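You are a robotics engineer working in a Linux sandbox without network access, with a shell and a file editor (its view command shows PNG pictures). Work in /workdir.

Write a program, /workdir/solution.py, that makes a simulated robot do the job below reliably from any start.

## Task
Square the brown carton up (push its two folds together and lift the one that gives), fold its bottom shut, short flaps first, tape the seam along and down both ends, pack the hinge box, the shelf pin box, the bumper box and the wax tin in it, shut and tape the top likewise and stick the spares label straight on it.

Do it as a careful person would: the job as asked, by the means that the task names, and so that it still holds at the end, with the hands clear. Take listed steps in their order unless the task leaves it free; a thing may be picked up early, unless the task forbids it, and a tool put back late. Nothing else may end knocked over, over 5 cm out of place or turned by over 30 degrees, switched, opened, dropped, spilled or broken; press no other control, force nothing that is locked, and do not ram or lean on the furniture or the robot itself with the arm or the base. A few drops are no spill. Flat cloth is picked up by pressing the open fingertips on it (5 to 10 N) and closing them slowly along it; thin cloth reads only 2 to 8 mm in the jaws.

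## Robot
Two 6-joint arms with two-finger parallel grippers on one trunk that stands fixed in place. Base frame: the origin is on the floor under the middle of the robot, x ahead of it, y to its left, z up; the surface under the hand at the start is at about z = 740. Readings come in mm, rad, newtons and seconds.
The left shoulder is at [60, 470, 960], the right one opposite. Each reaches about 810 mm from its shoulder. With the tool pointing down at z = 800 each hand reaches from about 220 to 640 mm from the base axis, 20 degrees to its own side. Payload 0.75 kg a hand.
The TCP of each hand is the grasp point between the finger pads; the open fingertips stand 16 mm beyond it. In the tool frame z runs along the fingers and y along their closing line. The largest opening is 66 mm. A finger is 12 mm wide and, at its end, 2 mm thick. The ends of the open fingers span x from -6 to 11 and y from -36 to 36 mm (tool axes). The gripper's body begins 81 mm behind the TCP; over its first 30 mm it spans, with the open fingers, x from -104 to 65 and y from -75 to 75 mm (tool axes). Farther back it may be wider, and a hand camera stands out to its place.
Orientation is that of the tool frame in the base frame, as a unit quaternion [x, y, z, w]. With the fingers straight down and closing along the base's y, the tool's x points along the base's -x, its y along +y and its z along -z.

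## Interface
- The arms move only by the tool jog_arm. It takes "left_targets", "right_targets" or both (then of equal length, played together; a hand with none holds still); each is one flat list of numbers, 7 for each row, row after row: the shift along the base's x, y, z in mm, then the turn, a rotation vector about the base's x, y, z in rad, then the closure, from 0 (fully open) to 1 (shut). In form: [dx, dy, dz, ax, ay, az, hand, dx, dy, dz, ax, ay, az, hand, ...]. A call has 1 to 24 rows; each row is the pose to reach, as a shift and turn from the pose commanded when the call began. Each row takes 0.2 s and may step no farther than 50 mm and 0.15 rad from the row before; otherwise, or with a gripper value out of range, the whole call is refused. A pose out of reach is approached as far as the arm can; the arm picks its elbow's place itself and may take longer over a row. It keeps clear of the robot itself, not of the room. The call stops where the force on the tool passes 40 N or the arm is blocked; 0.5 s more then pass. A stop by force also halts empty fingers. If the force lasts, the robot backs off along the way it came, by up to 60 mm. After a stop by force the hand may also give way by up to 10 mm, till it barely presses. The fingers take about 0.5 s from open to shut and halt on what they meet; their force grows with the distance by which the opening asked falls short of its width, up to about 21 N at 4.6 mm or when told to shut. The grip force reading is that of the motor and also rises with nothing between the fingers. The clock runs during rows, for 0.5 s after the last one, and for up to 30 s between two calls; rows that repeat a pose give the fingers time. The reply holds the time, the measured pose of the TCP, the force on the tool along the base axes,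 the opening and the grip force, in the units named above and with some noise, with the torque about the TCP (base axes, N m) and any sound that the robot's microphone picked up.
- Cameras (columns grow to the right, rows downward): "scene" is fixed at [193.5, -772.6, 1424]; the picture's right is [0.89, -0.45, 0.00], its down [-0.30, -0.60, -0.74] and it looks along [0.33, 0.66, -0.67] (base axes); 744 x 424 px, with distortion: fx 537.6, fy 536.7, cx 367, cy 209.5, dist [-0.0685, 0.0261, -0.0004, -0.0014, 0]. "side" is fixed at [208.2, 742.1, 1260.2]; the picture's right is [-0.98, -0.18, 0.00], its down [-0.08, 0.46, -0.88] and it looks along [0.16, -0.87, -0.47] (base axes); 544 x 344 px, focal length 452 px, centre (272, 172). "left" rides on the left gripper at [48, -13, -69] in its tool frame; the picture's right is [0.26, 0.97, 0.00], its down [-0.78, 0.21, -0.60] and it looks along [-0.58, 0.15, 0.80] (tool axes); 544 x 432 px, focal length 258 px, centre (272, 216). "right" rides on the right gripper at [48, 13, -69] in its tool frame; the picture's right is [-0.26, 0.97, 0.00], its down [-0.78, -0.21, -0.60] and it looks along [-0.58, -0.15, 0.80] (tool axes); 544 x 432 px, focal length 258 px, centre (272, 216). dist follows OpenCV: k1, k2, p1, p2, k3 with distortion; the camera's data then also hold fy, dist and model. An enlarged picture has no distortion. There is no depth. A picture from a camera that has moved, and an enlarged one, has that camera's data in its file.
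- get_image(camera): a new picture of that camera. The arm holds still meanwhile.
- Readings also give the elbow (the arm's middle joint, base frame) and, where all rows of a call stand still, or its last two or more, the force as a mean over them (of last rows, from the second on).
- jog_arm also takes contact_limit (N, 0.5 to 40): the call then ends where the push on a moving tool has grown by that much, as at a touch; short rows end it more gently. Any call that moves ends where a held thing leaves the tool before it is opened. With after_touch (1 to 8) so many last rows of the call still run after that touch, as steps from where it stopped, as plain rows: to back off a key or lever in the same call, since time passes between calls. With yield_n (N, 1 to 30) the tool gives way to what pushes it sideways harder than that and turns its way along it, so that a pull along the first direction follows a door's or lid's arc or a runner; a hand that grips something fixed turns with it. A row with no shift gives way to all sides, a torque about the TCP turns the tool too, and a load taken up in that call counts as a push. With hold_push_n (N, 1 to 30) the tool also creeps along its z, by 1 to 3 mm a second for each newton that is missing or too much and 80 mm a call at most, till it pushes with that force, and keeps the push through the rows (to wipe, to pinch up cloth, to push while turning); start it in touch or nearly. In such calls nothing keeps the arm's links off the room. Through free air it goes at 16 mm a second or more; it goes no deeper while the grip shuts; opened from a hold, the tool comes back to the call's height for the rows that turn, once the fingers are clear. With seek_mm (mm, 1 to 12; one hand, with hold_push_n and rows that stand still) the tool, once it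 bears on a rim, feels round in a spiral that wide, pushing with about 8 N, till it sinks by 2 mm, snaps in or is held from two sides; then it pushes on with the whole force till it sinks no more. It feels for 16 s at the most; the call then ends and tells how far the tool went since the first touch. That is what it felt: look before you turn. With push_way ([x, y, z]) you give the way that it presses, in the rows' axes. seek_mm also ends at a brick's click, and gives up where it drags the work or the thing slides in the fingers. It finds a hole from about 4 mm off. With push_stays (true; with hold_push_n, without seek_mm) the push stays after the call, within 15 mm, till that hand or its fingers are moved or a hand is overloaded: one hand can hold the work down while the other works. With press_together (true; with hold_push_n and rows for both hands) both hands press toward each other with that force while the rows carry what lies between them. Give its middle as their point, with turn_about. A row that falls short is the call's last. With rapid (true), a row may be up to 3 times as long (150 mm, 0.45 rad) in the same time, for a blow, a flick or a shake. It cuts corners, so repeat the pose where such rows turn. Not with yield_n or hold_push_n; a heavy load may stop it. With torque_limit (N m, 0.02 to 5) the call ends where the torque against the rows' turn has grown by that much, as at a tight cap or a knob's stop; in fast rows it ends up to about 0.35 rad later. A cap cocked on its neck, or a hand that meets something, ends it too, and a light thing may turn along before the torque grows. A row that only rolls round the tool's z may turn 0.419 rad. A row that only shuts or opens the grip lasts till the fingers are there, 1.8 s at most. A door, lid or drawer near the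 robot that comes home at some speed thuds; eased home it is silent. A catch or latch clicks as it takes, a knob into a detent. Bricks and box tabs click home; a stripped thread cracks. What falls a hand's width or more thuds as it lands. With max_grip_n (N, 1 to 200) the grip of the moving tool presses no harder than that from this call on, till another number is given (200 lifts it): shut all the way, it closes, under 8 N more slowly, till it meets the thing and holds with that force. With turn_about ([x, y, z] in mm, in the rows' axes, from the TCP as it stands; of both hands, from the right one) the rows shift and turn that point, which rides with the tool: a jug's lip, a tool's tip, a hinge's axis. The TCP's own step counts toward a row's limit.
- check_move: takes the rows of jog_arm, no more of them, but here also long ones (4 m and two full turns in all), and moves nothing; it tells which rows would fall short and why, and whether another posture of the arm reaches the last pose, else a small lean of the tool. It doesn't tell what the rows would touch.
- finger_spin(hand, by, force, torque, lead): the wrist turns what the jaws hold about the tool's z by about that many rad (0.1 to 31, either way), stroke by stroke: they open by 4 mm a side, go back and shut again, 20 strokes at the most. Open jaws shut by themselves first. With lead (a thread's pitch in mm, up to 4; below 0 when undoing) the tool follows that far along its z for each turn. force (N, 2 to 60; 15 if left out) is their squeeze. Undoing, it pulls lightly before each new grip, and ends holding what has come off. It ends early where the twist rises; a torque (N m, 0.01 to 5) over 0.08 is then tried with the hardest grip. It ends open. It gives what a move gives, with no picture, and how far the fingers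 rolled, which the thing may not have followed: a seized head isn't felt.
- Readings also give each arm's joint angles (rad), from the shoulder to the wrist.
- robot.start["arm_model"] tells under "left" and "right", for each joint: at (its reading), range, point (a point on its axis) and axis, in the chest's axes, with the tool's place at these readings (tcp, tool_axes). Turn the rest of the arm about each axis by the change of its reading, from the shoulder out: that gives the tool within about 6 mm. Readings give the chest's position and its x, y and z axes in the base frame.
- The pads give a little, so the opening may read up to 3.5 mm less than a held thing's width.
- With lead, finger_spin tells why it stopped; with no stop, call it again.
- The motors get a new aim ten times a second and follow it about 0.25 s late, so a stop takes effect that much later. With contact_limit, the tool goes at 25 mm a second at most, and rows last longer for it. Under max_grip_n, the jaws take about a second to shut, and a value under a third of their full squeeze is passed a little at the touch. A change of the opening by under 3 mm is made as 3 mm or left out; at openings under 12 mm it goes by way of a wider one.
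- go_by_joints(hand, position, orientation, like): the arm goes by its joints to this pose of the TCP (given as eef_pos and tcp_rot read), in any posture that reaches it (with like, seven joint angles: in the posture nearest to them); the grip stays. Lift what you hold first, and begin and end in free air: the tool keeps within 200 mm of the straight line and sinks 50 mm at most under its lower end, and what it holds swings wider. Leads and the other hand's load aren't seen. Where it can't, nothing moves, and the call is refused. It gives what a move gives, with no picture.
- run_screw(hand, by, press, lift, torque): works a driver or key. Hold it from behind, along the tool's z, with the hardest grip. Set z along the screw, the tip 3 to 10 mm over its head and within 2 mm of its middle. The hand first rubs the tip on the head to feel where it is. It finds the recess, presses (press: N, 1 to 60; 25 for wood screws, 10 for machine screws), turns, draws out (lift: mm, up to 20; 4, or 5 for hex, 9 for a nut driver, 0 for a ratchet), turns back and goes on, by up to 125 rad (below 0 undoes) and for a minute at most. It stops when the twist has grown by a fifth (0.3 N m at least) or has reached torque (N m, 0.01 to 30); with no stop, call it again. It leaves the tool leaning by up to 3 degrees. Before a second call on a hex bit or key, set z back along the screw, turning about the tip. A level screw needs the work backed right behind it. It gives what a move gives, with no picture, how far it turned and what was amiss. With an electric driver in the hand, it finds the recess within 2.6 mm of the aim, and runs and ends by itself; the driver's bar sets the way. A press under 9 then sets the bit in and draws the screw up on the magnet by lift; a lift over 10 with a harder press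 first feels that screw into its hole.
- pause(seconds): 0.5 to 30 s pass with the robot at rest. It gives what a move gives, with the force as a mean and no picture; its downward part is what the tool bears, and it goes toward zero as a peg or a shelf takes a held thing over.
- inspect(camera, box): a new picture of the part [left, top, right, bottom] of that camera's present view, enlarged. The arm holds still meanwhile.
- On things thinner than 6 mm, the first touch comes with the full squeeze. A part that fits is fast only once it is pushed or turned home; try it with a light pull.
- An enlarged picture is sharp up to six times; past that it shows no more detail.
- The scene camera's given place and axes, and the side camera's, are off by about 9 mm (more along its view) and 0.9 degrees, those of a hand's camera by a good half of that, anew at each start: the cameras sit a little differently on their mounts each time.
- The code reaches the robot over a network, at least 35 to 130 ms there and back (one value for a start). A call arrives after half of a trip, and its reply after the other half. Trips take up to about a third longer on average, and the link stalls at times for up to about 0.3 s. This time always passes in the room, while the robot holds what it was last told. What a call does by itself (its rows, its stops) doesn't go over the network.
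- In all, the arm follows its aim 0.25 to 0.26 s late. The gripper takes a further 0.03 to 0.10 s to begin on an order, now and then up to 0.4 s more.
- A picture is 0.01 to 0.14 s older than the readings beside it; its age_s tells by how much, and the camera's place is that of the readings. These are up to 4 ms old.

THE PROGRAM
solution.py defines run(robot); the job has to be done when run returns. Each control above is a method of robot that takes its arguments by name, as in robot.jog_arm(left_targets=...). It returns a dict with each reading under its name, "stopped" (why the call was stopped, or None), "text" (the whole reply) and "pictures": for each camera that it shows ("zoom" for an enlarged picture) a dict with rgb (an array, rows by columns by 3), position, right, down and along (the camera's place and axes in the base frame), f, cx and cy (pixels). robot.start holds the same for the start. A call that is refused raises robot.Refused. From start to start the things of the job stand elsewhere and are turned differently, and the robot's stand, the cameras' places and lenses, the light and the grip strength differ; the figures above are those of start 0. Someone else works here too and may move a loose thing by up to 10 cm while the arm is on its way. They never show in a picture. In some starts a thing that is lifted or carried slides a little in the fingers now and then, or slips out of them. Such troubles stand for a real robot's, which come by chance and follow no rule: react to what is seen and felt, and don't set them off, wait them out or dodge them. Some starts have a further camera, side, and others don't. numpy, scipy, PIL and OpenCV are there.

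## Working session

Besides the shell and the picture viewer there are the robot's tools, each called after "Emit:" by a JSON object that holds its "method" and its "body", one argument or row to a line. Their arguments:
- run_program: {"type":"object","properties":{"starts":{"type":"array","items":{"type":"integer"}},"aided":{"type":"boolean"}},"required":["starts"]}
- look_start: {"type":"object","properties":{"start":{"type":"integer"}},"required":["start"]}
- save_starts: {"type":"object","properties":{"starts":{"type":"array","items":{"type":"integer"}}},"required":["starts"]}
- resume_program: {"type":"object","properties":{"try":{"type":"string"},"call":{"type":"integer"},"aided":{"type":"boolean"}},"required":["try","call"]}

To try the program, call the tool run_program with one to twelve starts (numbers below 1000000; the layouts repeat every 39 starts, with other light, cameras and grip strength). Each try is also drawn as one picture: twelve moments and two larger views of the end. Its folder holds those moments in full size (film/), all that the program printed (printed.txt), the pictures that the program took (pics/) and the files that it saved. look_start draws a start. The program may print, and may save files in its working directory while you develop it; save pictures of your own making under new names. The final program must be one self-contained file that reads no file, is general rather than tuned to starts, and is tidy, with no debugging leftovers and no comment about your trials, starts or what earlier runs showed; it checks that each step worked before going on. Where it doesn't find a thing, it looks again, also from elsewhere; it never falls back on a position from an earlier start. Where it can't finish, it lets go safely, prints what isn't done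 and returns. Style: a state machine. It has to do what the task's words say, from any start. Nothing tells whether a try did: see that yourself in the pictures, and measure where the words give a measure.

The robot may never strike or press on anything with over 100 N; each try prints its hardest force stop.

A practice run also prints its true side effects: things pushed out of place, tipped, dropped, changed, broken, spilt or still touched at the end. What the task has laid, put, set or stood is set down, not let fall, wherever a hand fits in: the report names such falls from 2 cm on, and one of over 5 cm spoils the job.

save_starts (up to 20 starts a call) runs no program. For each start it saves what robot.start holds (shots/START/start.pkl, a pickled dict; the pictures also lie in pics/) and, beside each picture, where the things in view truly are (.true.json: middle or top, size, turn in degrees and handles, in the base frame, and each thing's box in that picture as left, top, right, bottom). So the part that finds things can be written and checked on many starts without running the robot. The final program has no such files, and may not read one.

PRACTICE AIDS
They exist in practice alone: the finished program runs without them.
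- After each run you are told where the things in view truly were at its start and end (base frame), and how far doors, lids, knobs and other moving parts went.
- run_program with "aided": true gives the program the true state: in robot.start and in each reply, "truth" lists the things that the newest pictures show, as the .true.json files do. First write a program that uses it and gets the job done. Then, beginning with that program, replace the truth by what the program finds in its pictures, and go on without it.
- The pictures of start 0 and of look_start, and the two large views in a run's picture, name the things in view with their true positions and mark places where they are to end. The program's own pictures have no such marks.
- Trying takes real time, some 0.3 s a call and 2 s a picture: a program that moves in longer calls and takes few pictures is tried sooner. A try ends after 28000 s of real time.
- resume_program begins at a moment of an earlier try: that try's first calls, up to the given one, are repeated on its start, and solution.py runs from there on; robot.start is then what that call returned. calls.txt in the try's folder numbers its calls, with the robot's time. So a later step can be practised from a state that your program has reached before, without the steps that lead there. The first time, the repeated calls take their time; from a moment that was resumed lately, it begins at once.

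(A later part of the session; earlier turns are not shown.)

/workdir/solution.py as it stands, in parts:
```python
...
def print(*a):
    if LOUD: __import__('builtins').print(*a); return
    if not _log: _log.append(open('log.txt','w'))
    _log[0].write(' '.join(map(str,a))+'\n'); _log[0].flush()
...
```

Emit:
{"method": "run_program", "body": {
  "starts": [224,64,68,221,210,217],
  "aided": true
}}

```text
start 224: the program ran to its end; ended at 312 s after 145 calls; force stops 0; side effects: none; picture: runs/141_start224/film.png
truly, at the start (base frame, mm): brown carton middle [460.0, -148.0, 742.0], turned -90.0 degrees; hinge box middle [412.0, 45.0, 760.0], turned 94.0 degrees; brown carton inside top [415.0, -148.0, 828.0], turned -90.0 degrees; shelf pin box middle [310.0, 191.0, 755.0], turned 78.0 degrees; bumper box middle [382.0, 170.0, 752.0], turned -80.0 degrees; wax tin middle [485.0, 52.0, 757.0], turned -90.0 degrees; spares label middle [605.0, 92.0, 815.0], turned -90.0 degrees; brown carton front bottom flap middle [366.0, -148.0, 742.0], turned to 0.0 degrees (shut 90.0, open 0.0); brown carton left bottom flap middle [370.0, -113.0, 749.0], turned to 0.0 degrees (shut 90.0, open 0.0); brown carton back bottom flap middle [366.0, -318.0, 752.0], turned to 0.0 degrees (shut 90.0, open 0.0); brown carton left wall middle [460.0, -113.0, 749.0], turned to 2.0 degrees (shut 90.0, open 0.0); brown carton back wall middle [460.0, -318.0, 752.0], turned to 178.0 degrees (shut 90.0, open 0.0); brown carton right bottom flap middle [370.0, -353.0, 745.0], turned to -0.0 degrees (shut 90.0, open 0.0); brown carton right wall middle [460.0, -353.0, 745.0], turned to 2.0 degrees (shut 90.0, open 0.0); brown carton front top flap middle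 [554.0, -148.0, 742.0], turned to 0.0 degrees (shut 90.0, open 0.0); brown carton left top flap middle [550.0, -113.0, 749.0], turned to 0.0 degrees (shut 90.0, open 0.0)
truly, at the end (base frame, mm): brown carton middle [289.0, -144.0, 876.0], turned -90.0 degrees; hinge box middle [410.0, 277.0, 760.0], turned 91.0 degrees; brown carton inside top [376.0, -143.0, 921.0], turned -90.0 degrees; shelf pin box middle [310.0, 191.0, 755.0], turned 78.0 degrees; bumper box middle [382.0, 170.0, 752.0], turned -80.0 degrees; wax tin middle [481.0, 202.0, 757.0], turned -90.0 degrees; spares label middle [605.0, 92.0, 815.0], turned -90.0 degrees; brown carton left bottom flap middle [374.0, -66.0, 921.0], turned to 93.4 degrees (shut 90.0, open 0.0); brown carton right bottom flap middle [377.0, -223.0, 921.0], turned to 93.2 degrees (shut 90.0, open 0.0); brown carton front bottom flap middle [290.0, -144.0, 970.0], turned to 0.8 degrees (shut 90.0, open 0.0); brown carton left wall middle [375.0, -23.0, 876.0], turned to 88.8 degrees (shut 90.0, open 0.0); brown carton right wall middle [377.0, -266.0, 876.0], turned to 88.8 degrees (shut 90.0, open 0.0); brown carton back bottom flap middle [462.0, -145.0, 970.0], turned to 0.5 degrees (shut 90.0, open 0.0); brown carton back wall middle [463.0, -145.0, 876.0], turned to 91.2 degrees (shut 90.0, open 0.0); brown carton left top flap middle [375.0, -23.0, 787.0], turned to 0.0 degrees (shut 90.0, open 0.0); brown carton right top flap middle [377.0, -266.0, 787.0], turned to -0.0 degrees (shut 90.0, open 0.0)
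truly, parts that move: brown carton front bottom flap turns from 90 (shut) to 0 (open) degrees: 0 at the start, 0 to 0.8 on the way, 0.8 at the end; brown carton left bottom flap turns from 90 (shut) to 0 (open) degrees: 0 at the start, 0 to 153.3 on the way, 93.4 at the end; brown carton back bottom flap turns from 90 (shut) to 0 (open) degrees: 0 at the start, -2.3 to 1.1 on the way, 0.5 at the end; brown carton left wall turns from 90 (shut) to 0 (open) degrees: 2 at the start, 2 to 135 on the way, 88.8 at the end; brown carton back wall turns from 90 (shut) to 0 (open) degrees: 178 at the start, 45 to 178 on the way, 91.2 at the end; brown carton right bottom flap turns from 90 (shut) to 0 (open) degrees: -0 at the start, -0 to 152.9 on the way, 93.2 at the end; brown carton right wall turns from 90 (shut) to 0 (open) degrees: 2 at the start, 2 to 135 on the way, 88.8 at the end; brown carton front top flap turns from 90 (shut) to 0 (open) degrees: 0 at the start, 0 to 1.1 on the way, 1.1 at the end

start 64: the program ran to its end; ended at 356 s after 172 calls; force stops 0; side effects: none; picture: runs/141_start64/film.png
truly, at the start (base frame, mm): brown carton middle [447.0, -67.0, 742.0], turned -76.0 degrees; hinge box middle [359.0, 291.0, 760.0], turned -82.0 degrees; brown carton inside top [404.0, -78.0, 828.0], turned -76.0 degrees; shelf pin box middle [412.0, 120.0, 755.0], turned 124.0 degrees; bumper box middle [481.0, 260.0, 752.0], turned -109.0 degrees; wax tin middle [301.0, 138.0, 757.0], turned 44.0 degrees; spares label middle [596.0, 183.0, 815.0], turned -82.0 degrees; label feeder middle [622.0, 187.0, 777.0], turned -82.0 degrees; brown carton left bottom flap middle [352.0, -55.0, 749.0], turned to 0.0 degrees (shut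 90.0, open 0.0); brown carton front bottom flap middle [356.0, -90.0, 742.0], turned to 0.0 degrees (shut 90.0, open 0.0); brown carton back bottom flap middle [398.0, -255.0, 752.0], turned to 0.0 degrees (shut 90.0, open 0.0); brown carton left wall middle [439.0, -33.0, 749.0], turned to 2.0 degrees (shut 90.0, open 0.0); brown carton back wall middle [489.0, -232.0, 752.0], turned to 178.0 degrees (shut 90.0, open 0.0); brown carton right bottom flap middle [410.0, -288.0, 745.0], turned to -0.0 degrees (shut 90.0, open 0.0); brown carton left top flap middle [526.0, -11.0, 749.0], turned to 0.0 degrees (shut 90.0, open 0.0); brown carton right wall middle [497.0, -266.0, 745.0], turned to 2.0 degrees (shut 90.0, open 0.0)
truly, at the end (base frame, mm): brown carton middle [268.0, -142.0, 876.0], turned -89.0 degrees; hinge box middle [359.0, 291.0, 760.0], turned -82.0 degrees; brown carton inside top [355.0, -141.0, 921.0], turned -89.0 degrees; shelf pin box middle [279.0, 218.0, 755.0], turned 121.0 degrees; bumper box middle [481.0, 260.0, 752.0], turned -109.0 degrees; wax tin middle [301.0, 138.0, 757.0], turned 44.0 degrees; spares label middle [596.0, 183.0, 815.0], turned -82.0 degrees; brown carton right bottom flap middle [357.0, -221.0, 923.0], turned to 90.7 degrees (shut 90.0, open 0.0); brown carton left bottom flap middle [353.0, -64.0, 922.0], turned to 91.1 degrees (shut 90.0, open 0.0); brown carton front bottom flap middle [269.0, -142.0, 970.0], turned to 0.8 degrees (shut 90.0, open 0.0); brown carton right wall middle [357.0, -264.0, 876.0], turned to 89.1 degrees (shut 90.0, open 0.0); brown carton left wall middle [354.0, -20.0, 876.0], turned to 89.1 degrees (shut 90.0, open 0.0); brown carton back bottom flap middle [442.0, -142.0, 970.0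], turned to 0.5 degrees (shut 90.0, open 0.0); brown carton back wall middle [442.0, -142.0, 876.0], turned to 90.9 degrees (shut 90.0, open 0.0); brown carton right top flap middle [357.0, -264.0, 787.0], turned to -0.0 degrees (shut 90.0, open 0.0); brown carton left top flap middle [354.0, -20.0, 787.0], turned to 0.0 degrees (shut 90.0, open 0.0)
truly, parts that move: brown carton left bottom flap turns from 90 (shut) to 0 (open) degrees: 0 at the start, 0 to 149.8 on the way, 91.1 at the end; brown carton front bottom flap turns from 90 (shut) to 0 (open) degrees: 0 at the start, 0 to 0.8 on the way, 0.8 at the end; brown carton back bottom flap turns from 90 (shut) to 0 (open) degrees: 0 at the start, -0.2 to 0.5 on the way, 0.5 at the end; brown carton left wall turns from 90 (shut) to 0 (open) degrees: 2 at the start, 2 to 135 on the way, 89.1 at the end; brown carton back wall turns from 90 (shut) to 0 (open) degrees: 178 at the start, 45 to 178 on the way, 90.9 at the end; brown carton right bottom flap turns from 90 (shut) to 0 (open) degrees: -0 at the start, -0 to 149.3 on the way, 90.7 at the end; brown carton left top flap turns from 90 (shut) to 0 (open) degrees: 0 at the start, 0 to 0 on the way, 0 at the end; brown carton right wall turns from 90 (shut) to 0 (open) degrees: 2 at the start, 2 to 135 on the way, 89.1 at the end

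start 68: the program ran to its end; ended at 310 s after 144 calls; force stops 0; side effects: none; picture: runs/141_start68/film.png
truly, at the start (base frame, mm): brown carton middle [460.0, -148.0, 742.0], turned -90.0 degrees; hinge box middle [412.0, 45.0, 760.0], turned 94.0 degrees; brown carton inside top [415.0, -148.0, 828.0], turned -90.0 degrees; shelf pin box middle [310.0, 191.0, 755.0], turned 78.0 degrees; bumper box middle [382.0, 170.0, 752.0], turned -80.0 degrees; wax tin middle [485.0, 52.0, 757.0], turned -90.0 degrees; spares label middle [605.0, 92.0, 815.0], turned -90.0 degrees; brown carton front bottom flap middle [366.0, -148.0, 742.0], turned to 0.0 degrees (shut 90.0, open 0.0); brown carton back bottom flap middle [366.0, -318.0, 752.0], turned to 0.0 degrees (shut 90.0, open 0.0); brown carton left bottom flap middle [370.0, -113.0, 749.0], turned to 0.0 degrees (shut 90.0, open 0.0); brown carton back wall middle [460.0, -318.0, 752.0], turned to 178.0 degrees (shut 90.0, open 0.0); brown carton left wall middle [460.0, -113.0, 749.0], turned to 2.0 degrees (shut 90.0, open 0.0); brown carton right bottom flap middle [370.0, -353.0, 745.0], turned to -0.0 degrees (shut 90.0, open 0.0); label feeder middle [631.0, 92.0, 777.0], turned -90.0 degrees; brown carton right wall middle [460.0, -353.0, 745.0], turned to 2.0 degrees (shut 90.0, open 0.0); brown carton front top flap middle [554.0, -148.0, 742.0], turned to 0.0 degrees (shut 90.0, open 0.0)
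truly, at the end (base frame, mm): brown carton middle [289.0, -148.0, 876.0], turned -90.0 degrees; hinge box middle [411.0, 274.0, 760.0], turned 91.0 degrees; brown carton inside top [376.0, -148.0, 921.0], turned -90.0 degrees; shelf pin box middle [310.0, 191.0, 755.0], turned 78.0 degrees; bumper box middle [382.0, 170.0, 752.0], turned -80.0 degrees; wax tin middle [485.0, 203.0, 757.0], turned -91.0 degrees; spares label middle [605.0, 92.0, 815.0], turned -90.0 degrees; brown carton right bottom flap middle [377.0, -227.0, 921.0], turned to 93.3 degrees (shut 90.0, open 0.0); brown carton left bottom flap middle [375.0, -70.0, 921.0], turned to 93.3 degrees (shut 90.0, open 0.0); brown carton front bottom flap middle [290.0, -148.0, 970.0], turned to 0.7 degrees (shut 90.0, open 0.0); brown carton right wall middle [377.0, -271.0, 876.0], turned to 89.4 degrees (shut 90.0, open 0.0); brown carton left wall middle [376.0, -27.0, 876.0], turned to 89.4 degrees (shut 90.0, open 0.0); brown carton back bottom flap middle [463.0, -149.0, 970.0], turned to 0.7 degrees (shut 90.0, open 0.0); brown carton back wall middle [463.0, -149.0, 876.0], turned to 90.6 degrees (shut 90.0, open 0.0); brown carton right top flap middle [377.0, -271.0, 787.0], turned to -0.0 degrees (shut 90.0, open 0.0); brown carton left top flap middle [376.0, -27.0, 787.0], turned to 0.0 degrees (shut 90.0, open 0.0)
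truly, parts that move: brown carton front bottom flap turns from 90 (shut) to 0 (open) degrees: 0 at the start, 0 to 0.7 on the way, 0.7 at the end; brown carton back bottom flap turns from 90 (shut) to 0 (open) degrees: 0 at the start, -2.4 to 1.1 on the way, 0.7 at the end; brown carton left bottom flap turns from 90 (shut) to 0 (open) degrees: 0 at the start, 0 to 153.1 on the way, 93.3 at the end; brown carton back wall turns from 90 (shut) to 0 (open) degrees: 178 at the start, 45 to 178 on the way, 90.6 at the end; brown carton left wall turns from 90 (shut) to 0 (open) degrees: 2 at the start, 2 to 135 on the way, 89.4 at the end; brown carton right bottom flap turns from 90 (shut) to 0 (open) degrees: -0 at the start, -0 to 152.9 on the way, 93.3 at the end; brown carton right wall turns from 90 (shut) to 0 (open) degrees: 2 at the start, 2 to 135 on the way, 89.4 at the end; brown carton front top flap turns from 90 (shut) to 0 (open) degrees: 0 at the start, 0 to 1.1 on the way, 1.1 at the end

start 221: the program ran to its end; ended at 323 s after 146 calls; force stops 0; side effects: none; picture: runs/141_start221/film.png
truly, at the start (base frame, mm): brown carton middle [460.0, -98.0, 742.0], turned -90.0 degrees; hinge box middle [376.0, 162.0, 760.0], turned 156.0 degrees; brown carton inside top [415.0, -98.0, 828.0], turned -90.0 degrees; shelf pin box middle [438.0, 296.0, 755.0], turned 175.0 degrees; bumper box middle [331.0, 291.0, 752.0], turned -117.0 degrees; wax tin middle [509.0, 93.0, 757.0], turned -45.0 degrees; spares label middle [605.0, 142.0, 815.0], turned -90.0 degrees; brown carton left bottom flap middle [370.0, -63.0, 749.0], turned to 0.0 degrees (shut 90.0, open 0.0); brown carton front bottom flap middle [366.0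, -98.0, 742.0], turned to 0.0 degrees (shut 90.0, open 0.0); brown carton left wall middle [460.0, -63.0, 749.0], turned to 2.0 degrees (shut 90.0, open 0.0); brown carton back bottom flap middle [366.0, -268.0, 752.0], turned to 0.0 degrees (shut 90.0, open 0.0); label feeder middle [631.0, 142.0, 777.0], turned -90.0 degrees; brown carton back wall middle [460.0, -268.0, 752.0], turned to 178.0 degrees (shut 90.0, open 0.0); brown carton left top flap middle [550.0, -63.0, 749.0], turned to 0.0 degrees (shut 90.0, open 0.0); brown carton front top flap middle [554.0, -98.0, 742.0], turned to 0.0 degrees (shut 90.0, open 0.0); brown carton back top flap middle [554.0, -268.0, 752.0], turned to 0.0 degrees (shut 90.0, open 0.0)
truly, at the end (base frame, mm): brown carton middle [290.0, -143.0, 876.0], turned -91.0 degrees; hinge box middle [340.0, 167.0, 760.0], turned -180.0 degrees; brown carton inside top [377.0, -144.0, 921.0], turned -91.0 degrees; shelf pin box middle [438.0, 296.0, 755.0], turned 175.0 degrees; bumper box middle [331.0, 291.0, 752.0], turned -117.0 degrees; wax tin middle [518.0, 243.0, 757.0], turned -45.0 degrees; spares label middle [605.0, 142.0, 815.0], turned -90.0 degrees; brown carton left bottom flap middle [377.0, -67.0, 921.0], turned to 93.0 degrees (shut 90.0, open 0.0); brown carton right bottom flap middle [377.0, -225.0, 921.0], turned to 93.0 degrees (shut 90.0, open 0.0); brown carton front bottom flap middle [291.0, -143.0, 970.0], turned to 0.9 degrees (shut 90.0, open 0.0); brown carton left wall middle [379.0, -24.0, 876.0], turned to 88.6 degrees (shut 90.0, open 0.0); brown carton right wall middle [376.0, -268.0, 876.0], turned to 88.6 degrees (shut 90.0, open 0.0); brown carton back bottom flap middle [464.0, -149.0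, 970.0], turned to -0.2 degrees (shut 90.0, open 0.0); brown carton back wall middle [464.0, -149.0, 876.0], turned to 91.4 degrees (shut 90.0, open 0.0); brown carton left top flap middle [379.0, -24.0, 787.0], turned to -0.0 degrees (shut 90.0, open 0.0); brown carton right top flap middle [375.0, -268.0, 787.0], turned to -0.0 degrees (shut 90.0, open 0.0)
truly, parts that move: brown carton left bottom flap turns from 90 (shut) to 0 (open) degrees: 0 at the start, 0 to 152.8 on the way, 93 at the end; brown carton front bottom flap turns from 90 (shut) to 0 (open) degrees: 0 at the start, 0 to 0.9 on the way, 0.9 at the end; brown carton left wall turns from 90 (shut) to 0 (open) degrees: 2 at the start, 2 to 135 on the way, 88.6 at the end; brown carton back bottom flap turns from 90 (shut) to 0 (open) degrees: 0 at the start, -0.2 to 1.8 on the way, -0.2 at the end; brown carton back wall turns from 90 (shut) to 0 (open) degrees: 178 at the start, 45 to 178 on the way, 91.4 at the end; brown carton left top flap turns from 90 (shut) to 0 (open) degrees: 0 at the start, 0 to 0 on the way, -0 at the end; brown carton front top flap turns from 90 (shut) to 0 (open) degrees: 0 at the start, 0 to 0.4 on the way, 0.4 at the end; brown carton back top flap turns from 90 (shut) to 0 (open) degrees: 0 at the start, 0 to 0.1 on the way, 0.1 at the end

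start 210: the program ran to its end; ended at 305 s after 134 calls; force stops 0; side effects: none; picture: runs/141_start210/film.png
truly, at the start (base frame, mm): brown carton middle [423.0, -107.0, 742.0], turned -93.0 degrees; hinge box middle [372.0, 84.0, 760.0], turned -11.0 degrees; brown carton inside top [378.0, -105.0, 828.0], turned -93.0 degrees; shelf pin box middle [295.0, 300.0, 755.0], turned 54.0 degrees; bumper box middle [324.0, 193.0, 752.0], turned -119.0 degrees; wax tin middle [426.0, 264.0, 757.0], turned -16.0 degrees; spares label middle [547.0, 185.0, 815.0], turned -80.0 degrees; brown carton left bottom flap middle [335.0, -68.0, 749.0], turned to 0.0 degrees (shut 90.0, open 0.0); brown carton front bottom flap middle [329.0, -102.0, 742.0], turned to 0.0 degrees (shut 90.0, open 0.0); brown carton left wall middle [424.0, -72.0, 749.0], turned to 2.0 degrees (shut 90.0, open 0.0); label feeder middle [572.0, 189.0, 777.0], turned -80.0 degrees; brown carton back bottom flap middle [320.0, -272.0, 752.0], turned to 0.0 degrees (shut 90.0, open 0.0); brown carton left top flap middle [514.0, -77.0, 749.0], turned to 0.0 degrees (shut 90.0, open 0.0); brown carton front top flap middle [516.0, -112.0, 742.0], turned to 0.0 degrees (shut 90.0, open 0.0); brown carton back wall middle [414.0, -277.0, 752.0], turned to 178.0 degrees (shut 90.0, open 0.0); brown carton right bottom flap middle [323.0, -307.0, 745.0], turned to -0.0 degrees (shut 90.0, open 0.0)
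truly, at the end (base frame, mm): brown carton middle [264.0, -141.0, 876.0], turned -90.0 degrees; hinge box middle [389.0, 349.0, 760.0], turned 0.0 degrees; brown carton inside top [351.0, -140.0, 921.0], turned -90.0 degrees; shelf pin box middle [295.0, 300.0, 755.0], turned 54.0 degrees; bumper box middle [324.0, 193.0, 752.0], turned -119.0 degrees; wax tin middle [426.0, 264.0, 757.0], turned -16.0 degrees; spares label middle [547.0, 185.0, 815.0], turned -80.0 degrees; brown carton right bottom flap middle [352.0, -221.0, 921.0], turned to 92.7 degrees (shut 90.0, open 0.0); brown carton left bottom flap middle [350.0, -63.0, 921.0], turned to 93.0 degrees (shut 90.0, open 0.0); brown carton front bottom flap middle [265.0, -141.0, 970.0], turned to 0.4 degrees (shut 90.0, open 0.0); brown carton right wall middle [352.0, -264.0, 876.0], turned to 88.9 degrees (shut 90.0, open 0.0); brown carton left wall middle [351.0, -20.0, 876.0], turned to 88.9 degrees (shut 90.0, open 0.0); brown carton back bottom flap middle [438.0, -143.0, 970.0], turned to 0.6 degrees (shut 90.0, open 0.0); brown carton back wall middle [438.0, -143.0, 876.0], turned to 91.1 degrees (shut 90.0, open 0.0); brown carton right top flap middle [351.0, -264.0, 787.0], turned to 0.0 degrees (shut 90.0, open 0.0); brown carton left top flap middle [351.0, -20.0, 787.0], turned to -0.0 degrees (shut 90.0, open 0.0)
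truly, parts that move: brown carton left bottom flap turns from 90 (shut) to 0 (open) degrees: 0 at the start, 0 to 152.5 on the way, 93 at the end; brown carton front bottom flap turns from 90 (shut) to 0 (open) degrees: 0 at the start, 0 to 0.4 on the way, 0.4 at the end; brown carton left wall turns from 90 (shut) to 0 (open) degrees: 2 at the start, 2 to 135 on the way, 88.9 at the end; brown carton back bottom flap turns from 90 (shut) to 0 (open) degrees: 0 at the start, -2.4 to 0.6 on the way, 0.6 at the end; brown carton left top flap turns from 90 (shut) to 0 (open) degrees: 0 at the start, 0 to 0 on the way, -0 at the end; brown carton front top flap turns from 90 (shut) to 0 (open) degrees: 0 at the start, 0 to 0.3 on the way, 0.3 at the end; brown carton back wall turns from 90 (shut) to 0 (open) degrees: 178 at the start, 45 to 178 on the way, 91.1 at the end; brown carton right bottom flap turns from 90 (shut) to 0 (open) degrees: -0 at the start, -0 to 152.5 on the way, 92.7 at the end

start 217: the program ran to its end; ended at 298 s after 130 calls; force stops 0; side effects: none; picture: runs/141_start217/film.png
truly, at the start (base frame, mm): brown carton middle [386.0, -99.0, 742.0], turned -89.0 degrees; hinge box middle [289.0, 343.0, 760.0], turned 102.0 degrees; brown carton inside top [342.0, -100.0, 828.0], turned -89.0 degrees; shelf pin box middle [326.0, 141.0, 755.0], turned -10.0 degrees; bumper box middle [411.0, 390.0, 752.0], turned -31.0 degrees; wax tin middle [386.0, 225.0, 757.0], turned 115.0 degrees; spares label middle [597.0, 184.0, 815.0], turned -77.0 degrees; brown carton left wall middle [386.0, -64.0, 749.0], turned to 2.0 degrees (shut 90.0, open 0.0); brown carton left bottom flap middle [296.0, -66.0, 749.0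], turned to 0.0 degrees (shut 90.0, open 0.0); brown carton front bottom flap middle [292.0, -101.0, 742.0], turned to 0.0 degrees (shut 90.0, open 0.0); brown carton left top flap middle [475.0, -63.0, 749.0], turned to 0.0 degrees (shut 90.0, open 0.0); brown carton front top flap middle [480.0, -98.0, 742.0], turned to 0.0 degrees (shut 90.0, open 0.0); brown carton back wall middle [390.0, -269.0, 752.0], turned to 178.0 degrees (shut 90.0, open 0.0); brown carton back bottom flap middle [296.0, -271.0, 752.0], turned to 0.0 degrees (shut 90.0, open 0.0); label feeder middle [622.0, 190.0, 777.0], turned -77.0 degrees; brown carton back top flap middle [484.0, -267.0, 752.0], turned to 0.0 degrees (shut 90.0, open 0.0)
truly, at the end (base frame, mm): brown carton middle [270.0, -138.0, 876.0], turned -90.0 degrees; hinge box middle [289.0, 343.0, 760.0], turned 102.0 degrees; brown carton inside top [356.0, -138.0, 921.0], turned -90.0 degrees; shelf pin box middle [326.0, 141.0, 755.0], turned -10.0 degrees; bumper box middle [411.0, 390.0, 752.0], turned -31.0 degrees; wax tin middle [391.0, 262.0, 757.0], turned 115.0 degrees; spares label middle [597.0, 184.0, 815.0], turned -77.0 degrees; brown carton right bottom flap middle [356.0, -218.0, 922.0], turned to 92.1 degrees (shut 90.0, open 0.0); brown carton left bottom flap middle [356.0, -61.0, 921.0], turned to 93.3 degrees (shut 90.0, open 0.0); brown carton front bottom flap middle [270.0, -138.0, 970.0], turned to 0.0 degrees (shut 90.0, open 0.0); brown carton right wall middle [355.0, -262.0, 876.0], turned to 89.0 degrees (shut 90.0, open 0.0); brown carton left wall middle [358.0, -18.0, 876.0], turned to 89.0 degrees (shut 90.0, open 0.0); brown carton back bottom flap middle [443.0, -142.0, 970.0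], turned to -0.0 degrees (shut 90.0, open 0.0); brown carton back wall middle [443.0, -142.0, 876.0], turned to 91.0 degrees (shut 90.0, open 0.0); brown carton right top flap middle [355.0, -262.0, 787.0], turned to -0.0 degrees (shut 90.0, open 0.0); brown carton left top flap middle [358.0, -18.0, 787.0], turned to 0.0 degrees (shut 90.0, open 0.0)
truly, parts that move: brown carton left wall turns from 90 (shut) to 0 (open) degrees: 2 at the start, 2 to 135 on the way, 89 at the end; brown carton left bottom flap turns from 90 (shut) to 0 (open) degrees: 0 at the start, 0 to 153 on the way, 93.3 at the end; brown carton front bottom flap turns from 90 (shut) to 0 (open) degrees: 0 at the start, 0 to 0 on the way, 0 at the end; brown carton left top flap turns from 90 (shut) to 0 (open) degrees: 0 at the start, 0 to 0 on the way, 0 at the end; brown carton front top flap turns from 90 (shut) to 0 (open) degrees: 0 at the start, 0 to 0.3 on the way, 0.3 at the end; brown carton back wall turns from 90 (shut) to 0 (open) degrees: 178 at the start, 45 to 178 on the way, 91 at the end; brown carton back bottom flap turns from 90 (shut) to 0 (open) degrees: 0 at the start, -2.4 to 0.7 on the way, -0 at the end; brown carton back top flap turns from 90 (shut) to 0 (open) degrees: 0 at the start, 0 to 0.2 on the way, 0.2 at the end
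```

```bash
cd /workdir; for f in runs/141_*/log.txt; do echo $f; grep -E "seen|END|: " $f | cut -c1-150; done
```

```text
runs/141_start210/log.txt
  #92 seen [ 415.9 -186.5   -2.8] sh 16 [0. 0.] [0. 0.] 0 | true c[417, -190, 764] y-2.9 lw=14
  #109 seen [422.4 -98.4  -2. ] sh 91 [0. 0.] [0. 0.] 0 | true c[424, -100, 828] y-2.1 lw=93
  #124 seen [ 350.  -140.     0.5] sh 90 [0. 0.] [-1. -1.] 0 | true c[352, -142, 876] y-0.2 lw=89
  #134 seen [ 351.  -140.     0.5] sh 90 [90. 90.] [-0. -0.] 0 | true c[352, -142, 876] y0.2 lBf=93 lw=89 rBf=93
END failures {}
runs/141_start217/log.txt
  #87 seen [ 382.1 -187.7    1.9] sh 16 [0. 0.] [0. 0.] 0 | true c[388, -186, 764] y2.1 lw=14
  #106 seen [380.7 -99.5   1.9] sh 93 [0. 0.] [0. 0.] 0 | true c[384, -98, 828] y2.1 lw=93
  #120 seen [ 354.  -141.5   -0.2] sh 89 [0. 0.] [0. 0.] 0 | true c[357, -140, 876] y-0.5 lw=89
  #130 seen [ 353.  -141.5   -0.2] sh 89 [90. 90.] [0. 0.] 0 | true c[356, -140, 876] y-0.7 lBf=93 lw=89 rBf=92
END failures {}
runs/141_start221/log.txt
  #103 seen [ 456.8 -178.     0.6] sh 16 [0. 0.] [0. 0.] 0 | true c[458, -182, 765] y1.0 lw=15
  #122 seen [ 461.2 -149.9    0.4] sh 92 [0. 0.] [0. 0.] 0 | true c[462, -152, 828] y0.7 lw=93
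  #137 seen [ 378. -144.   -2.] sh 90 [0. 0.] [-1. -1.] 0 | true c[378, -146, 876] y-0.7 lw=89
  #146 seen [ 376. -143.   -2.] sh 89 [90. 90.] [-2. -2.] 0 | true c[378, -146, 876] y-0.7 lBf=93 lw=89 rBf=93
END failures {}
runs/141_start224/log.txt
  #104 seen [ 461.1 -228.5   -0.4] sh 16 [0. 0.] [0. 0.] 0 | true c[462, -230, 764] y0.0 lw=14
  #120 seen [ 463.7 -198.1    0.9] sh 93 [0. 0.] [0. 0.] 0 | true c[462, -198, 828] y1.9 lw=93
  #134 seen [ 379.  -145.5   -1. ] sh 90 [0. 0.] [0. 0.] 0 | true c[378, -146, 876] y0.2 lw=89
  #145 seen [ 374.  -143.5    0.2] sh 89 [90. 90.] [-2. -2.] 0 | true c[376, -144, 876] y0.5 lBf=93 lw=89 rBf=93
END failures {}
runs/141_start64/log.txt
crack: the carton does not open
  #131 seen [ 468.6 -156.2   15.1] sh 16 [0. 0.] [0. 0.] 0 | true c[473, -154, 765] y15.9 lw=15
  #149 seen [447.1 -68.8  16.1] sh 94 [0. 0.] [0. 0.] 0 | true c[450, -64, 828] y16.9 lw=93
  #163 seen [ 354. -145.    0.] sh 88 [0. 0.] [0. 0.] 0 | true c[356, -142, 876] y0.7 lw=88
  #172 seen [ 352.5 -145.     0. ] sh 88 [90. 90.] [1. 1.] 0 | true c[356, -142, 876] y0.7 lBf=91 lw=89 rBf=91
END failures {}
runs/141_start68/log.txt
  #103 seen [ 460.7 -227.4   -0.5] sh 16 [0. 0.] [0. 0.] 0 | true c[461, -230, 764] y0.0 lw=14
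  #120 seen [ 460.8 -196.6    0.5] sh 92 [0. 0.] [0. 0.] 0 | true c[460, -197, 828] y1.2 lw=93
  #133 seen [ 379.  -149.    -0.5] sh 90 [0. 0.] [0. 0.] 0 | true c[377, -150, 876] y0.0 lw=89
  #144 seen [ 378.5 -147.    -0.5] sh 90 [90. 90.] [0. 0.] 0 | true c[376, -149, 876] y0.2 lBf=93 lw=89 rBf=93
END failures {}
```

```bash
cd /workdir && cp -r src bak/src_142 && cat src/*.py > solution.py && python3 -c "import solution; print('ok')" && wc solution.py && grep -n "DBG" -r src | head; ls
```

```text
ok
  2605  16631 132760 solution.py
ana.py
ba.py
bak
cal
cal.pkl
design.py
dev.py
dry.py
e.py
e0.py
e1.py
fit.py
gen.py
idn.py
lay.py
lay2.py
lg.py
lib0.py
lr.sh
mk.sh
mont.py
off.py
p.py
pics
plot.py
runs
sfm.py
sh.sh
shots
slips.py
sm.py
solution.py
src
start0
sub.py
t.py
t1.py
t10.py
t11.py
t12.py
t13.py
t14.py
t2.py
t3.py
t4.py
t5.py
t6.py
t7.py
t8.py
t9.py
t_all.py
t_fetch.py
t_flap.py
t_glare.py
t_see.py
t_stand.py
t_stand2.py
tr.sh
v
```

Emit:
{"method": "run_program", "body": {
  "starts": [211,212,213,214,215,216,218,219,220,233,234,235]
}}

```text
start 211: the program ran to its end; ended at 1455 s after 789 calls; force stops 0; side effects: none; picture: runs/142_start211/film.png
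truly, at the start (base frame, mm): brown carton middle [413.0, -162.0, 742.0], turned -92.0 degrees; hinge box middle [424.0, 216.0, 760.0], turned -28.0 degrees; brown carton inside top [368.0, -161.0, 828.0], turned -92.0 degrees; shelf pin box middle [287.0, 36.0, 755.0], turned 76.0 degrees; bumper box middle [303.0, 149.0, 752.0], turned 25.0 degrees; wax tin middle [427.0, 27.0, 757.0], turned -41.0 degrees; spares label middle [538.0, 109.0, 815.0], turned -100.0 degrees; label feeder middle [564.0, 105.0, 777.0], turned -100.0 degrees; brown carton front bottom flap middle [319.0, -159.0, 742.0], turned to 0.0 degrees (shut 90.0, open 0.0); brown carton left bottom flap middle [324.0, -124.0, 749.0], turned to 0.0 degrees (shut 90.0, open 0.0); brown carton back bottom flap middle [313.0, -329.0, 752.0], turned to 0.0 degrees (shut 90.0, open 0.0); brown carton left wall middle [414.0, -127.0, 749.0], turned to 2.0 degrees (shut 90.0, open 0.0); brown carton back wall middle [407.0, -332.0, 752.0], turned to 178.0 degrees (shut 90.0, open 0.0); brown carton right bottom flap middle [315.0, -364.0, 745.0], turned to -0.0 degrees (shut 90.0, open 0.0); brown carton right wall middle [405.0, -367.0, 745.0], turned to 2.0 degrees (shut 90.0, open 0.0); brown carton left top flap middle [504.0, -130.0, 749.0], turned to 0.0 degrees (shut 90.0, open 0.0)
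truly, at the end (base frame, mm): brown carton middle [432.0, -160.0, 792.0], turned -89.0 degrees; hinge box middle [331.0, -160.0, 763.0], turned -179.0 degrees; brown carton inside top [346.0, -162.0, 748.0], turned -89.0 degrees; shelf pin box middle [370.0, -158.0, 798.0], turned -179.0 degrees; bumper box middle [363.0, -159.0, 826.0], turned -179.0 degrees; wax tin middle [294.0, -161.0, 800.0], turned 140.0 degrees; spares label middle [305.0, -152.0, 845.0], turned -178.0 degrees; red tape gun middle [435.0, -534.0, 769.0], turned 30.0 degrees; brown carton right top flap middle [349.0, -238.0, 838.0], turned to 91.0 degrees (shut 90.0, open 0.0); brown carton right wall middle [348.0, -281.0, 792.0], turned to 91.8 degrees (shut 90.0, open 0.0); brown carton front top flap middle [389.0, -161.0, 843.0], turned to 90.3 degrees (shut 90.0, open 0.0); brown carton back top flap middle [302.0, -157.0, 843.0], turned to 90.3 degrees (shut 90.0, open 0.0); brown carton right bottom flap middle [349.0, -238.0, 745.0], turned to 89.7 degrees (shut 90.0, open 0.0); packing tape roll middle [410.0, -743.0, 764.0], turned 90.0 degrees
truly, parts that move: brown carton front bottom flap turns from 90 (shut) to 0 (open) degrees: 0 at the start, 0 to 90.4 on the way, 90 at the end; brown carton left bottom flap turns from 90 (shut) to 0 (open) degrees: 0 at the start, 0 to 150.9 on the way, 89.7 at the end; brown carton back bottom flap turns from 90 (shut) to 0 (open) degrees: 0 at the start, -2.4 to 90.3 on the way, 90 at the end; brown carton left wall turns from 90 (shut) to 0 (open) degrees: 2 at the start, 2 to 135 on the way, 91.8 at the end; brown carton back wall turns from 90 (shut) to 0 (open) degrees: 178 at the start, 45 to 178 on the way, 88.2 at the end;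 brown carton right bottom flap turns from 90 (shut) to 0 (open) degrees: -0 at the start, -0 to 152.5 on the way, 89.7 at the end; brown carton right wall turns from 90 (shut) to 0 (open) degrees: 2 at the start, 2 to 135 on the way, 91.8 at the end; brown carton left top flap turns from 90 (shut) to 0 (open) degrees: 0 at the start, 0 to 152.4 on the way, 92.7 at the end
fetch_gun: stopped in row 11 (right hand): the held thing left the tool; the commanded pose is now the measured one
The carton is packed, taped and labelled; the label is 1 degrees off the seam.

start 212: the program ran to its end; ended at 1334 s after 704 calls; force stops 0; side effects: none; picture: runs/142_start212/film.png
truly, at the start (base frame, mm): hinge box middle [375.0, 111.0, 760.0], turned 97.0 degrees; brown carton inside top [382.0, -124.0, 828.0], turned -113.0 degrees; shelf pin box middle [288.0, 243.0, 755.0], turned 89.0 degrees; bumper box middle [384.0, 278.0, 752.0], turned 110.0 degrees; wax tin middle [497.0, 197.0, 757.0], turned -62.0 degrees; spares label middle [609.0, 106.0, 815.0], turned -63.0 degrees; brown carton left bottom flap middle [354.0, -74.0, 749.0], turned to 0.0 degrees (shut 90.0, open 0.0); brown carton front bottom flap middle [336.0, -105.0, 742.0], turned to 0.0 degrees (shut 90.0, open 0.0); brown carton left wall middle [436.0, -109.0, 749.0], turned to 2.0 degrees (shut 90.0, open 0.0); brown carton back bottom flap middle [270.0, -261.0, 752.0], turned to 0.0 degrees (shut 90.0, open 0.0); brown carton left top flap middle [519.0, -144.0, 749.0], turned to 0.0 degrees (shut 90.0, open 0.0); brown carton back wall middle [356.0, -298.0, 752.0], turned to 178.0 degrees (shut 90.0, open 0.0); brown carton front top flap middle [509.0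, -178.0, 742.0], turned to 0.0 degrees (shut 90.0, open 0.0); brown carton right bottom flap middle [260.0, -295.0, 745.0], turned to -0.0 degrees (shut 90.0, open 0.0); brown carton right wall middle [342.0, -330.0, 745.0], turned to 2.0 degrees (shut 90.0, open 0.0); brown carton back top flap middle [443.0, -335.0, 752.0], turned to 0.0 degrees (shut 90.0, open 0.0)
truly, at the end (base frame, mm): brown carton middle [438.0, -156.0, 792.0], turned -89.0 degrees; hinge box middle [336.0, -159.0, 763.0], turned -178.0 degrees; brown carton inside top [351.0, -158.0, 748.0], turned -89.0 degrees; shelf pin box middle [374.0, -155.0, 798.0], turned -178.0 degrees; bumper box middle [377.0, -156.0, 826.0], turned -177.0 degrees; wax tin middle [304.0, -158.0, 800.0], turned 119.0 degrees; spares label middle [308.0, -127.0, 845.0], turned -179.0 degrees; red tape gun middle [459.0, -506.0, 769.0], turned 7.0 degrees; brown carton right top flap middle [355.0, -234.0, 837.0], turned to 92.7 degrees (shut 90.0, open 0.0); brown carton right wall middle [354.0, -278.0, 792.0], turned to 91.5 degrees (shut 90.0, open 0.0); brown carton front top flap middle [395.0, -157.0, 843.0], turned to 90.3 degrees (shut 90.0, open 0.0); packing tape roll middle [410.0, -693.0, 764.0], turned 90.0 degrees; brown carton back top flap middle [308.0, -155.0, 843.0], turned to 90.3 degrees (shut 90.0, open 0.0); brown carton right bottom flap middle [355.0, -234.0, 745.0], turned to 89.7 degrees (shut 90.0, open 0.0)
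truly, parts that move: brown carton left bottom flap turns from 90 (shut) to 0 (open) degrees: 0 at the start, 0 to 149.8 on the way, 89.7 at the end; brown carton front bottom flap turns from 90 (shut) to 0 (open) degrees: 0 at the start, 0 to 90.4 on the way, 90 at the end; brown carton left wall turns from 90 (shut) to 0 (open) degrees: 2 at the start, 2 to 135 on the way, 91.5 at the end; brown carton back bottom flap turns from 90 (shut) to 0 (open) degrees: 0 at the start, -2.3 to 90.3 on the way, 90 at the end; brown carton left top flap turns from 90 (shut) to 0 (open) degrees: 0 at the start, 0 to 151.8 on the way, 92.3 at the end; brown carton back wall turns from 90 (shut) to 0 (open) degrees: 178 at the start, 45 to 178 on the way, 88.5 at the end; brown carton front top flap turns from 90 (shut) to 0 (open) degrees: 0 at the start, -76.3 to 90.4 on the way, 90.3 at the end; brown carton right bottom flap turns from 90 (shut) to 0 (open) degrees: -0 at the start, -0 to 151.7 on the way, 89.7 at the end
The carton is packed, taped and labelled; the label is 0 degrees off the seam.

start 213: the program ran to its end; ended at 427 s after 204 calls; force stops 0; side effects: none; picture: runs/142_start213/film.png
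truly, at the start (base frame, mm): brown carton middle [410.0, -148.0, 742.0], turned -90.0 degrees; hinge box middle [320.0, 52.0, 760.0], turned -1.0 degrees; brown carton inside top [365.0, -148.0, 828.0], turned -90.0 degrees; shelf pin box middle [449.0, 139.0, 755.0], turned 91.0 degrees; bumper box middle [396.0, 238.0, 752.0], turned 52.0 degrees; wax tin middle [421.0, 31.0, 757.0], turned -32.0 degrees; spares label middle [555.0, 92.0, 815.0], turned -90.0 degrees; brown carton back wall middle [410.0, -318.0, 752.0], turned to 178.0 degrees (shut 90.0, open 0.0); brown carton back top flap middle [504.0, -318.0, 752.0], turned to 0.0 degrees (shut 90.0, open 0.0); brown carton right wall middle [410.0, -353.0, 745.0], turned to 2.0 degrees (shut 90.0, open 0.0); brown carton back bottom flap middle [316.0, -318.0, 752.0], turned to 0.0 degrees (shut 90.0, open 0.0); brown carton right top flap middle [500.0, -353.0, 745.0], turned to -0.0 degrees (shut 90.0, open 0.0); brown carton right bottom flap middle [320.0, -353.0, 745.0], turned to -0.0 degrees (shut 90.0, open 0.0); brown carton left wall middle [410.0, -113.0, 749.0], turned to 2.0 degrees (shut 90.0, open 0.0); brown carton front top flap middle [504.0, -148.0, 742.0], turned to 0.0 degrees (shut 90.0, open 0.0); brown carton front bottom flap middle [316.0, -148.0, 742.0], turned to 0.0 degrees (shut 90.0, open 0.0)
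truly, at the end (base frame, mm): brown carton middle [408.0, -175.0, 742.0], turned -90.0 degrees; hinge box middle [284.0, 139.0, 760.0], turned 0.0 degrees; brown carton inside top [364.0, -175.0, 828.0], turned -90.0 degrees; shelf pin box middle [449.0, 139.0, 755.0], turned 91.0 degrees; bumper box middle [396.0, 238.0, 752.0], turned 52.0 degrees; wax tin middle [480.0, 230.0, 757.0], turned -32.0 degrees; spares label middle [555.0, 92.0, 815.0], turned -90.0 degrees; brown carton right wall middle [408.0, -292.0, 829.0], turned to 93.3 degrees (shut 90.0, open 0.0); brown carton right bottom flap middle [318.0, -292.0, 828.0], turned to -0.0 degrees (shut 90.0, open 0.0); brown carton right top flap middle [498.0, -292.0, 828.0], turned to -0.0 degrees (shut 90.0, open 0.0); brown carton back wall middle [408.0, -165.0, 915.0], turned to 86.7 degrees (shut 90.0, open 0.0); red tape gun middle [424.0, -579.0, 769.0], turned 10.0 degrees; brown carton back bottom flap middle [315.0, -165.0, 915.0], turned to 0.0 degrees (shut 90.0, open 0.0); brown carton back top flap middle [502.0, -165.0, 915.0], turned to 0.0 degrees (shut 90.0, open 0.0); packing tape roll middle [410.0, -743.0, 764.0], turned 90.0 degrees
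truly, parts that move: brown carton back wall turns from 90 (shut) to 0 (open) degrees: 178 at the start, 45 to 178 on the way, 86.7 at the end; brown carton back top flap turns from 90 (shut) to 0 (open) degrees: 0 at the start, 0 to 0 on the way, 0 at the end; brown carton right wall turns from 90 (shut) to 0 (open) degrees: 2 at the start, 2 to 135 on the way, 93.3 at the end; brown carton back bottom flap turns from 90 (shut) to 0 (open) degrees: 0 at the start, 0 to 0 on the way, 0 at the end; brown carton right top flap turns from 90 (shut) to 0 (open) degrees: -0 at the start, -0 to -0 on the way, -0 at the end; brown carton right bottom flap turns from 90 (shut) to 0 (open) degrees: -0 at the start, -0 to -0 on the way, -0 at the end; brown carton left wall turns from 90 (shut) to 0 (open) degrees: 2 at the start, 2 to 135 on the way, 93.3 at the end; brown carton front top flap turns from 90 (shut) to 0 (open) degrees: 0 at the start, 0 to 0 on the way, 0 at the end
stand: the right hand is held up
stand: the right hand is held up
stand: the right hand is held up
stand: the right hand is held up
stand: the right hand is held up
stand: the right hand is held up
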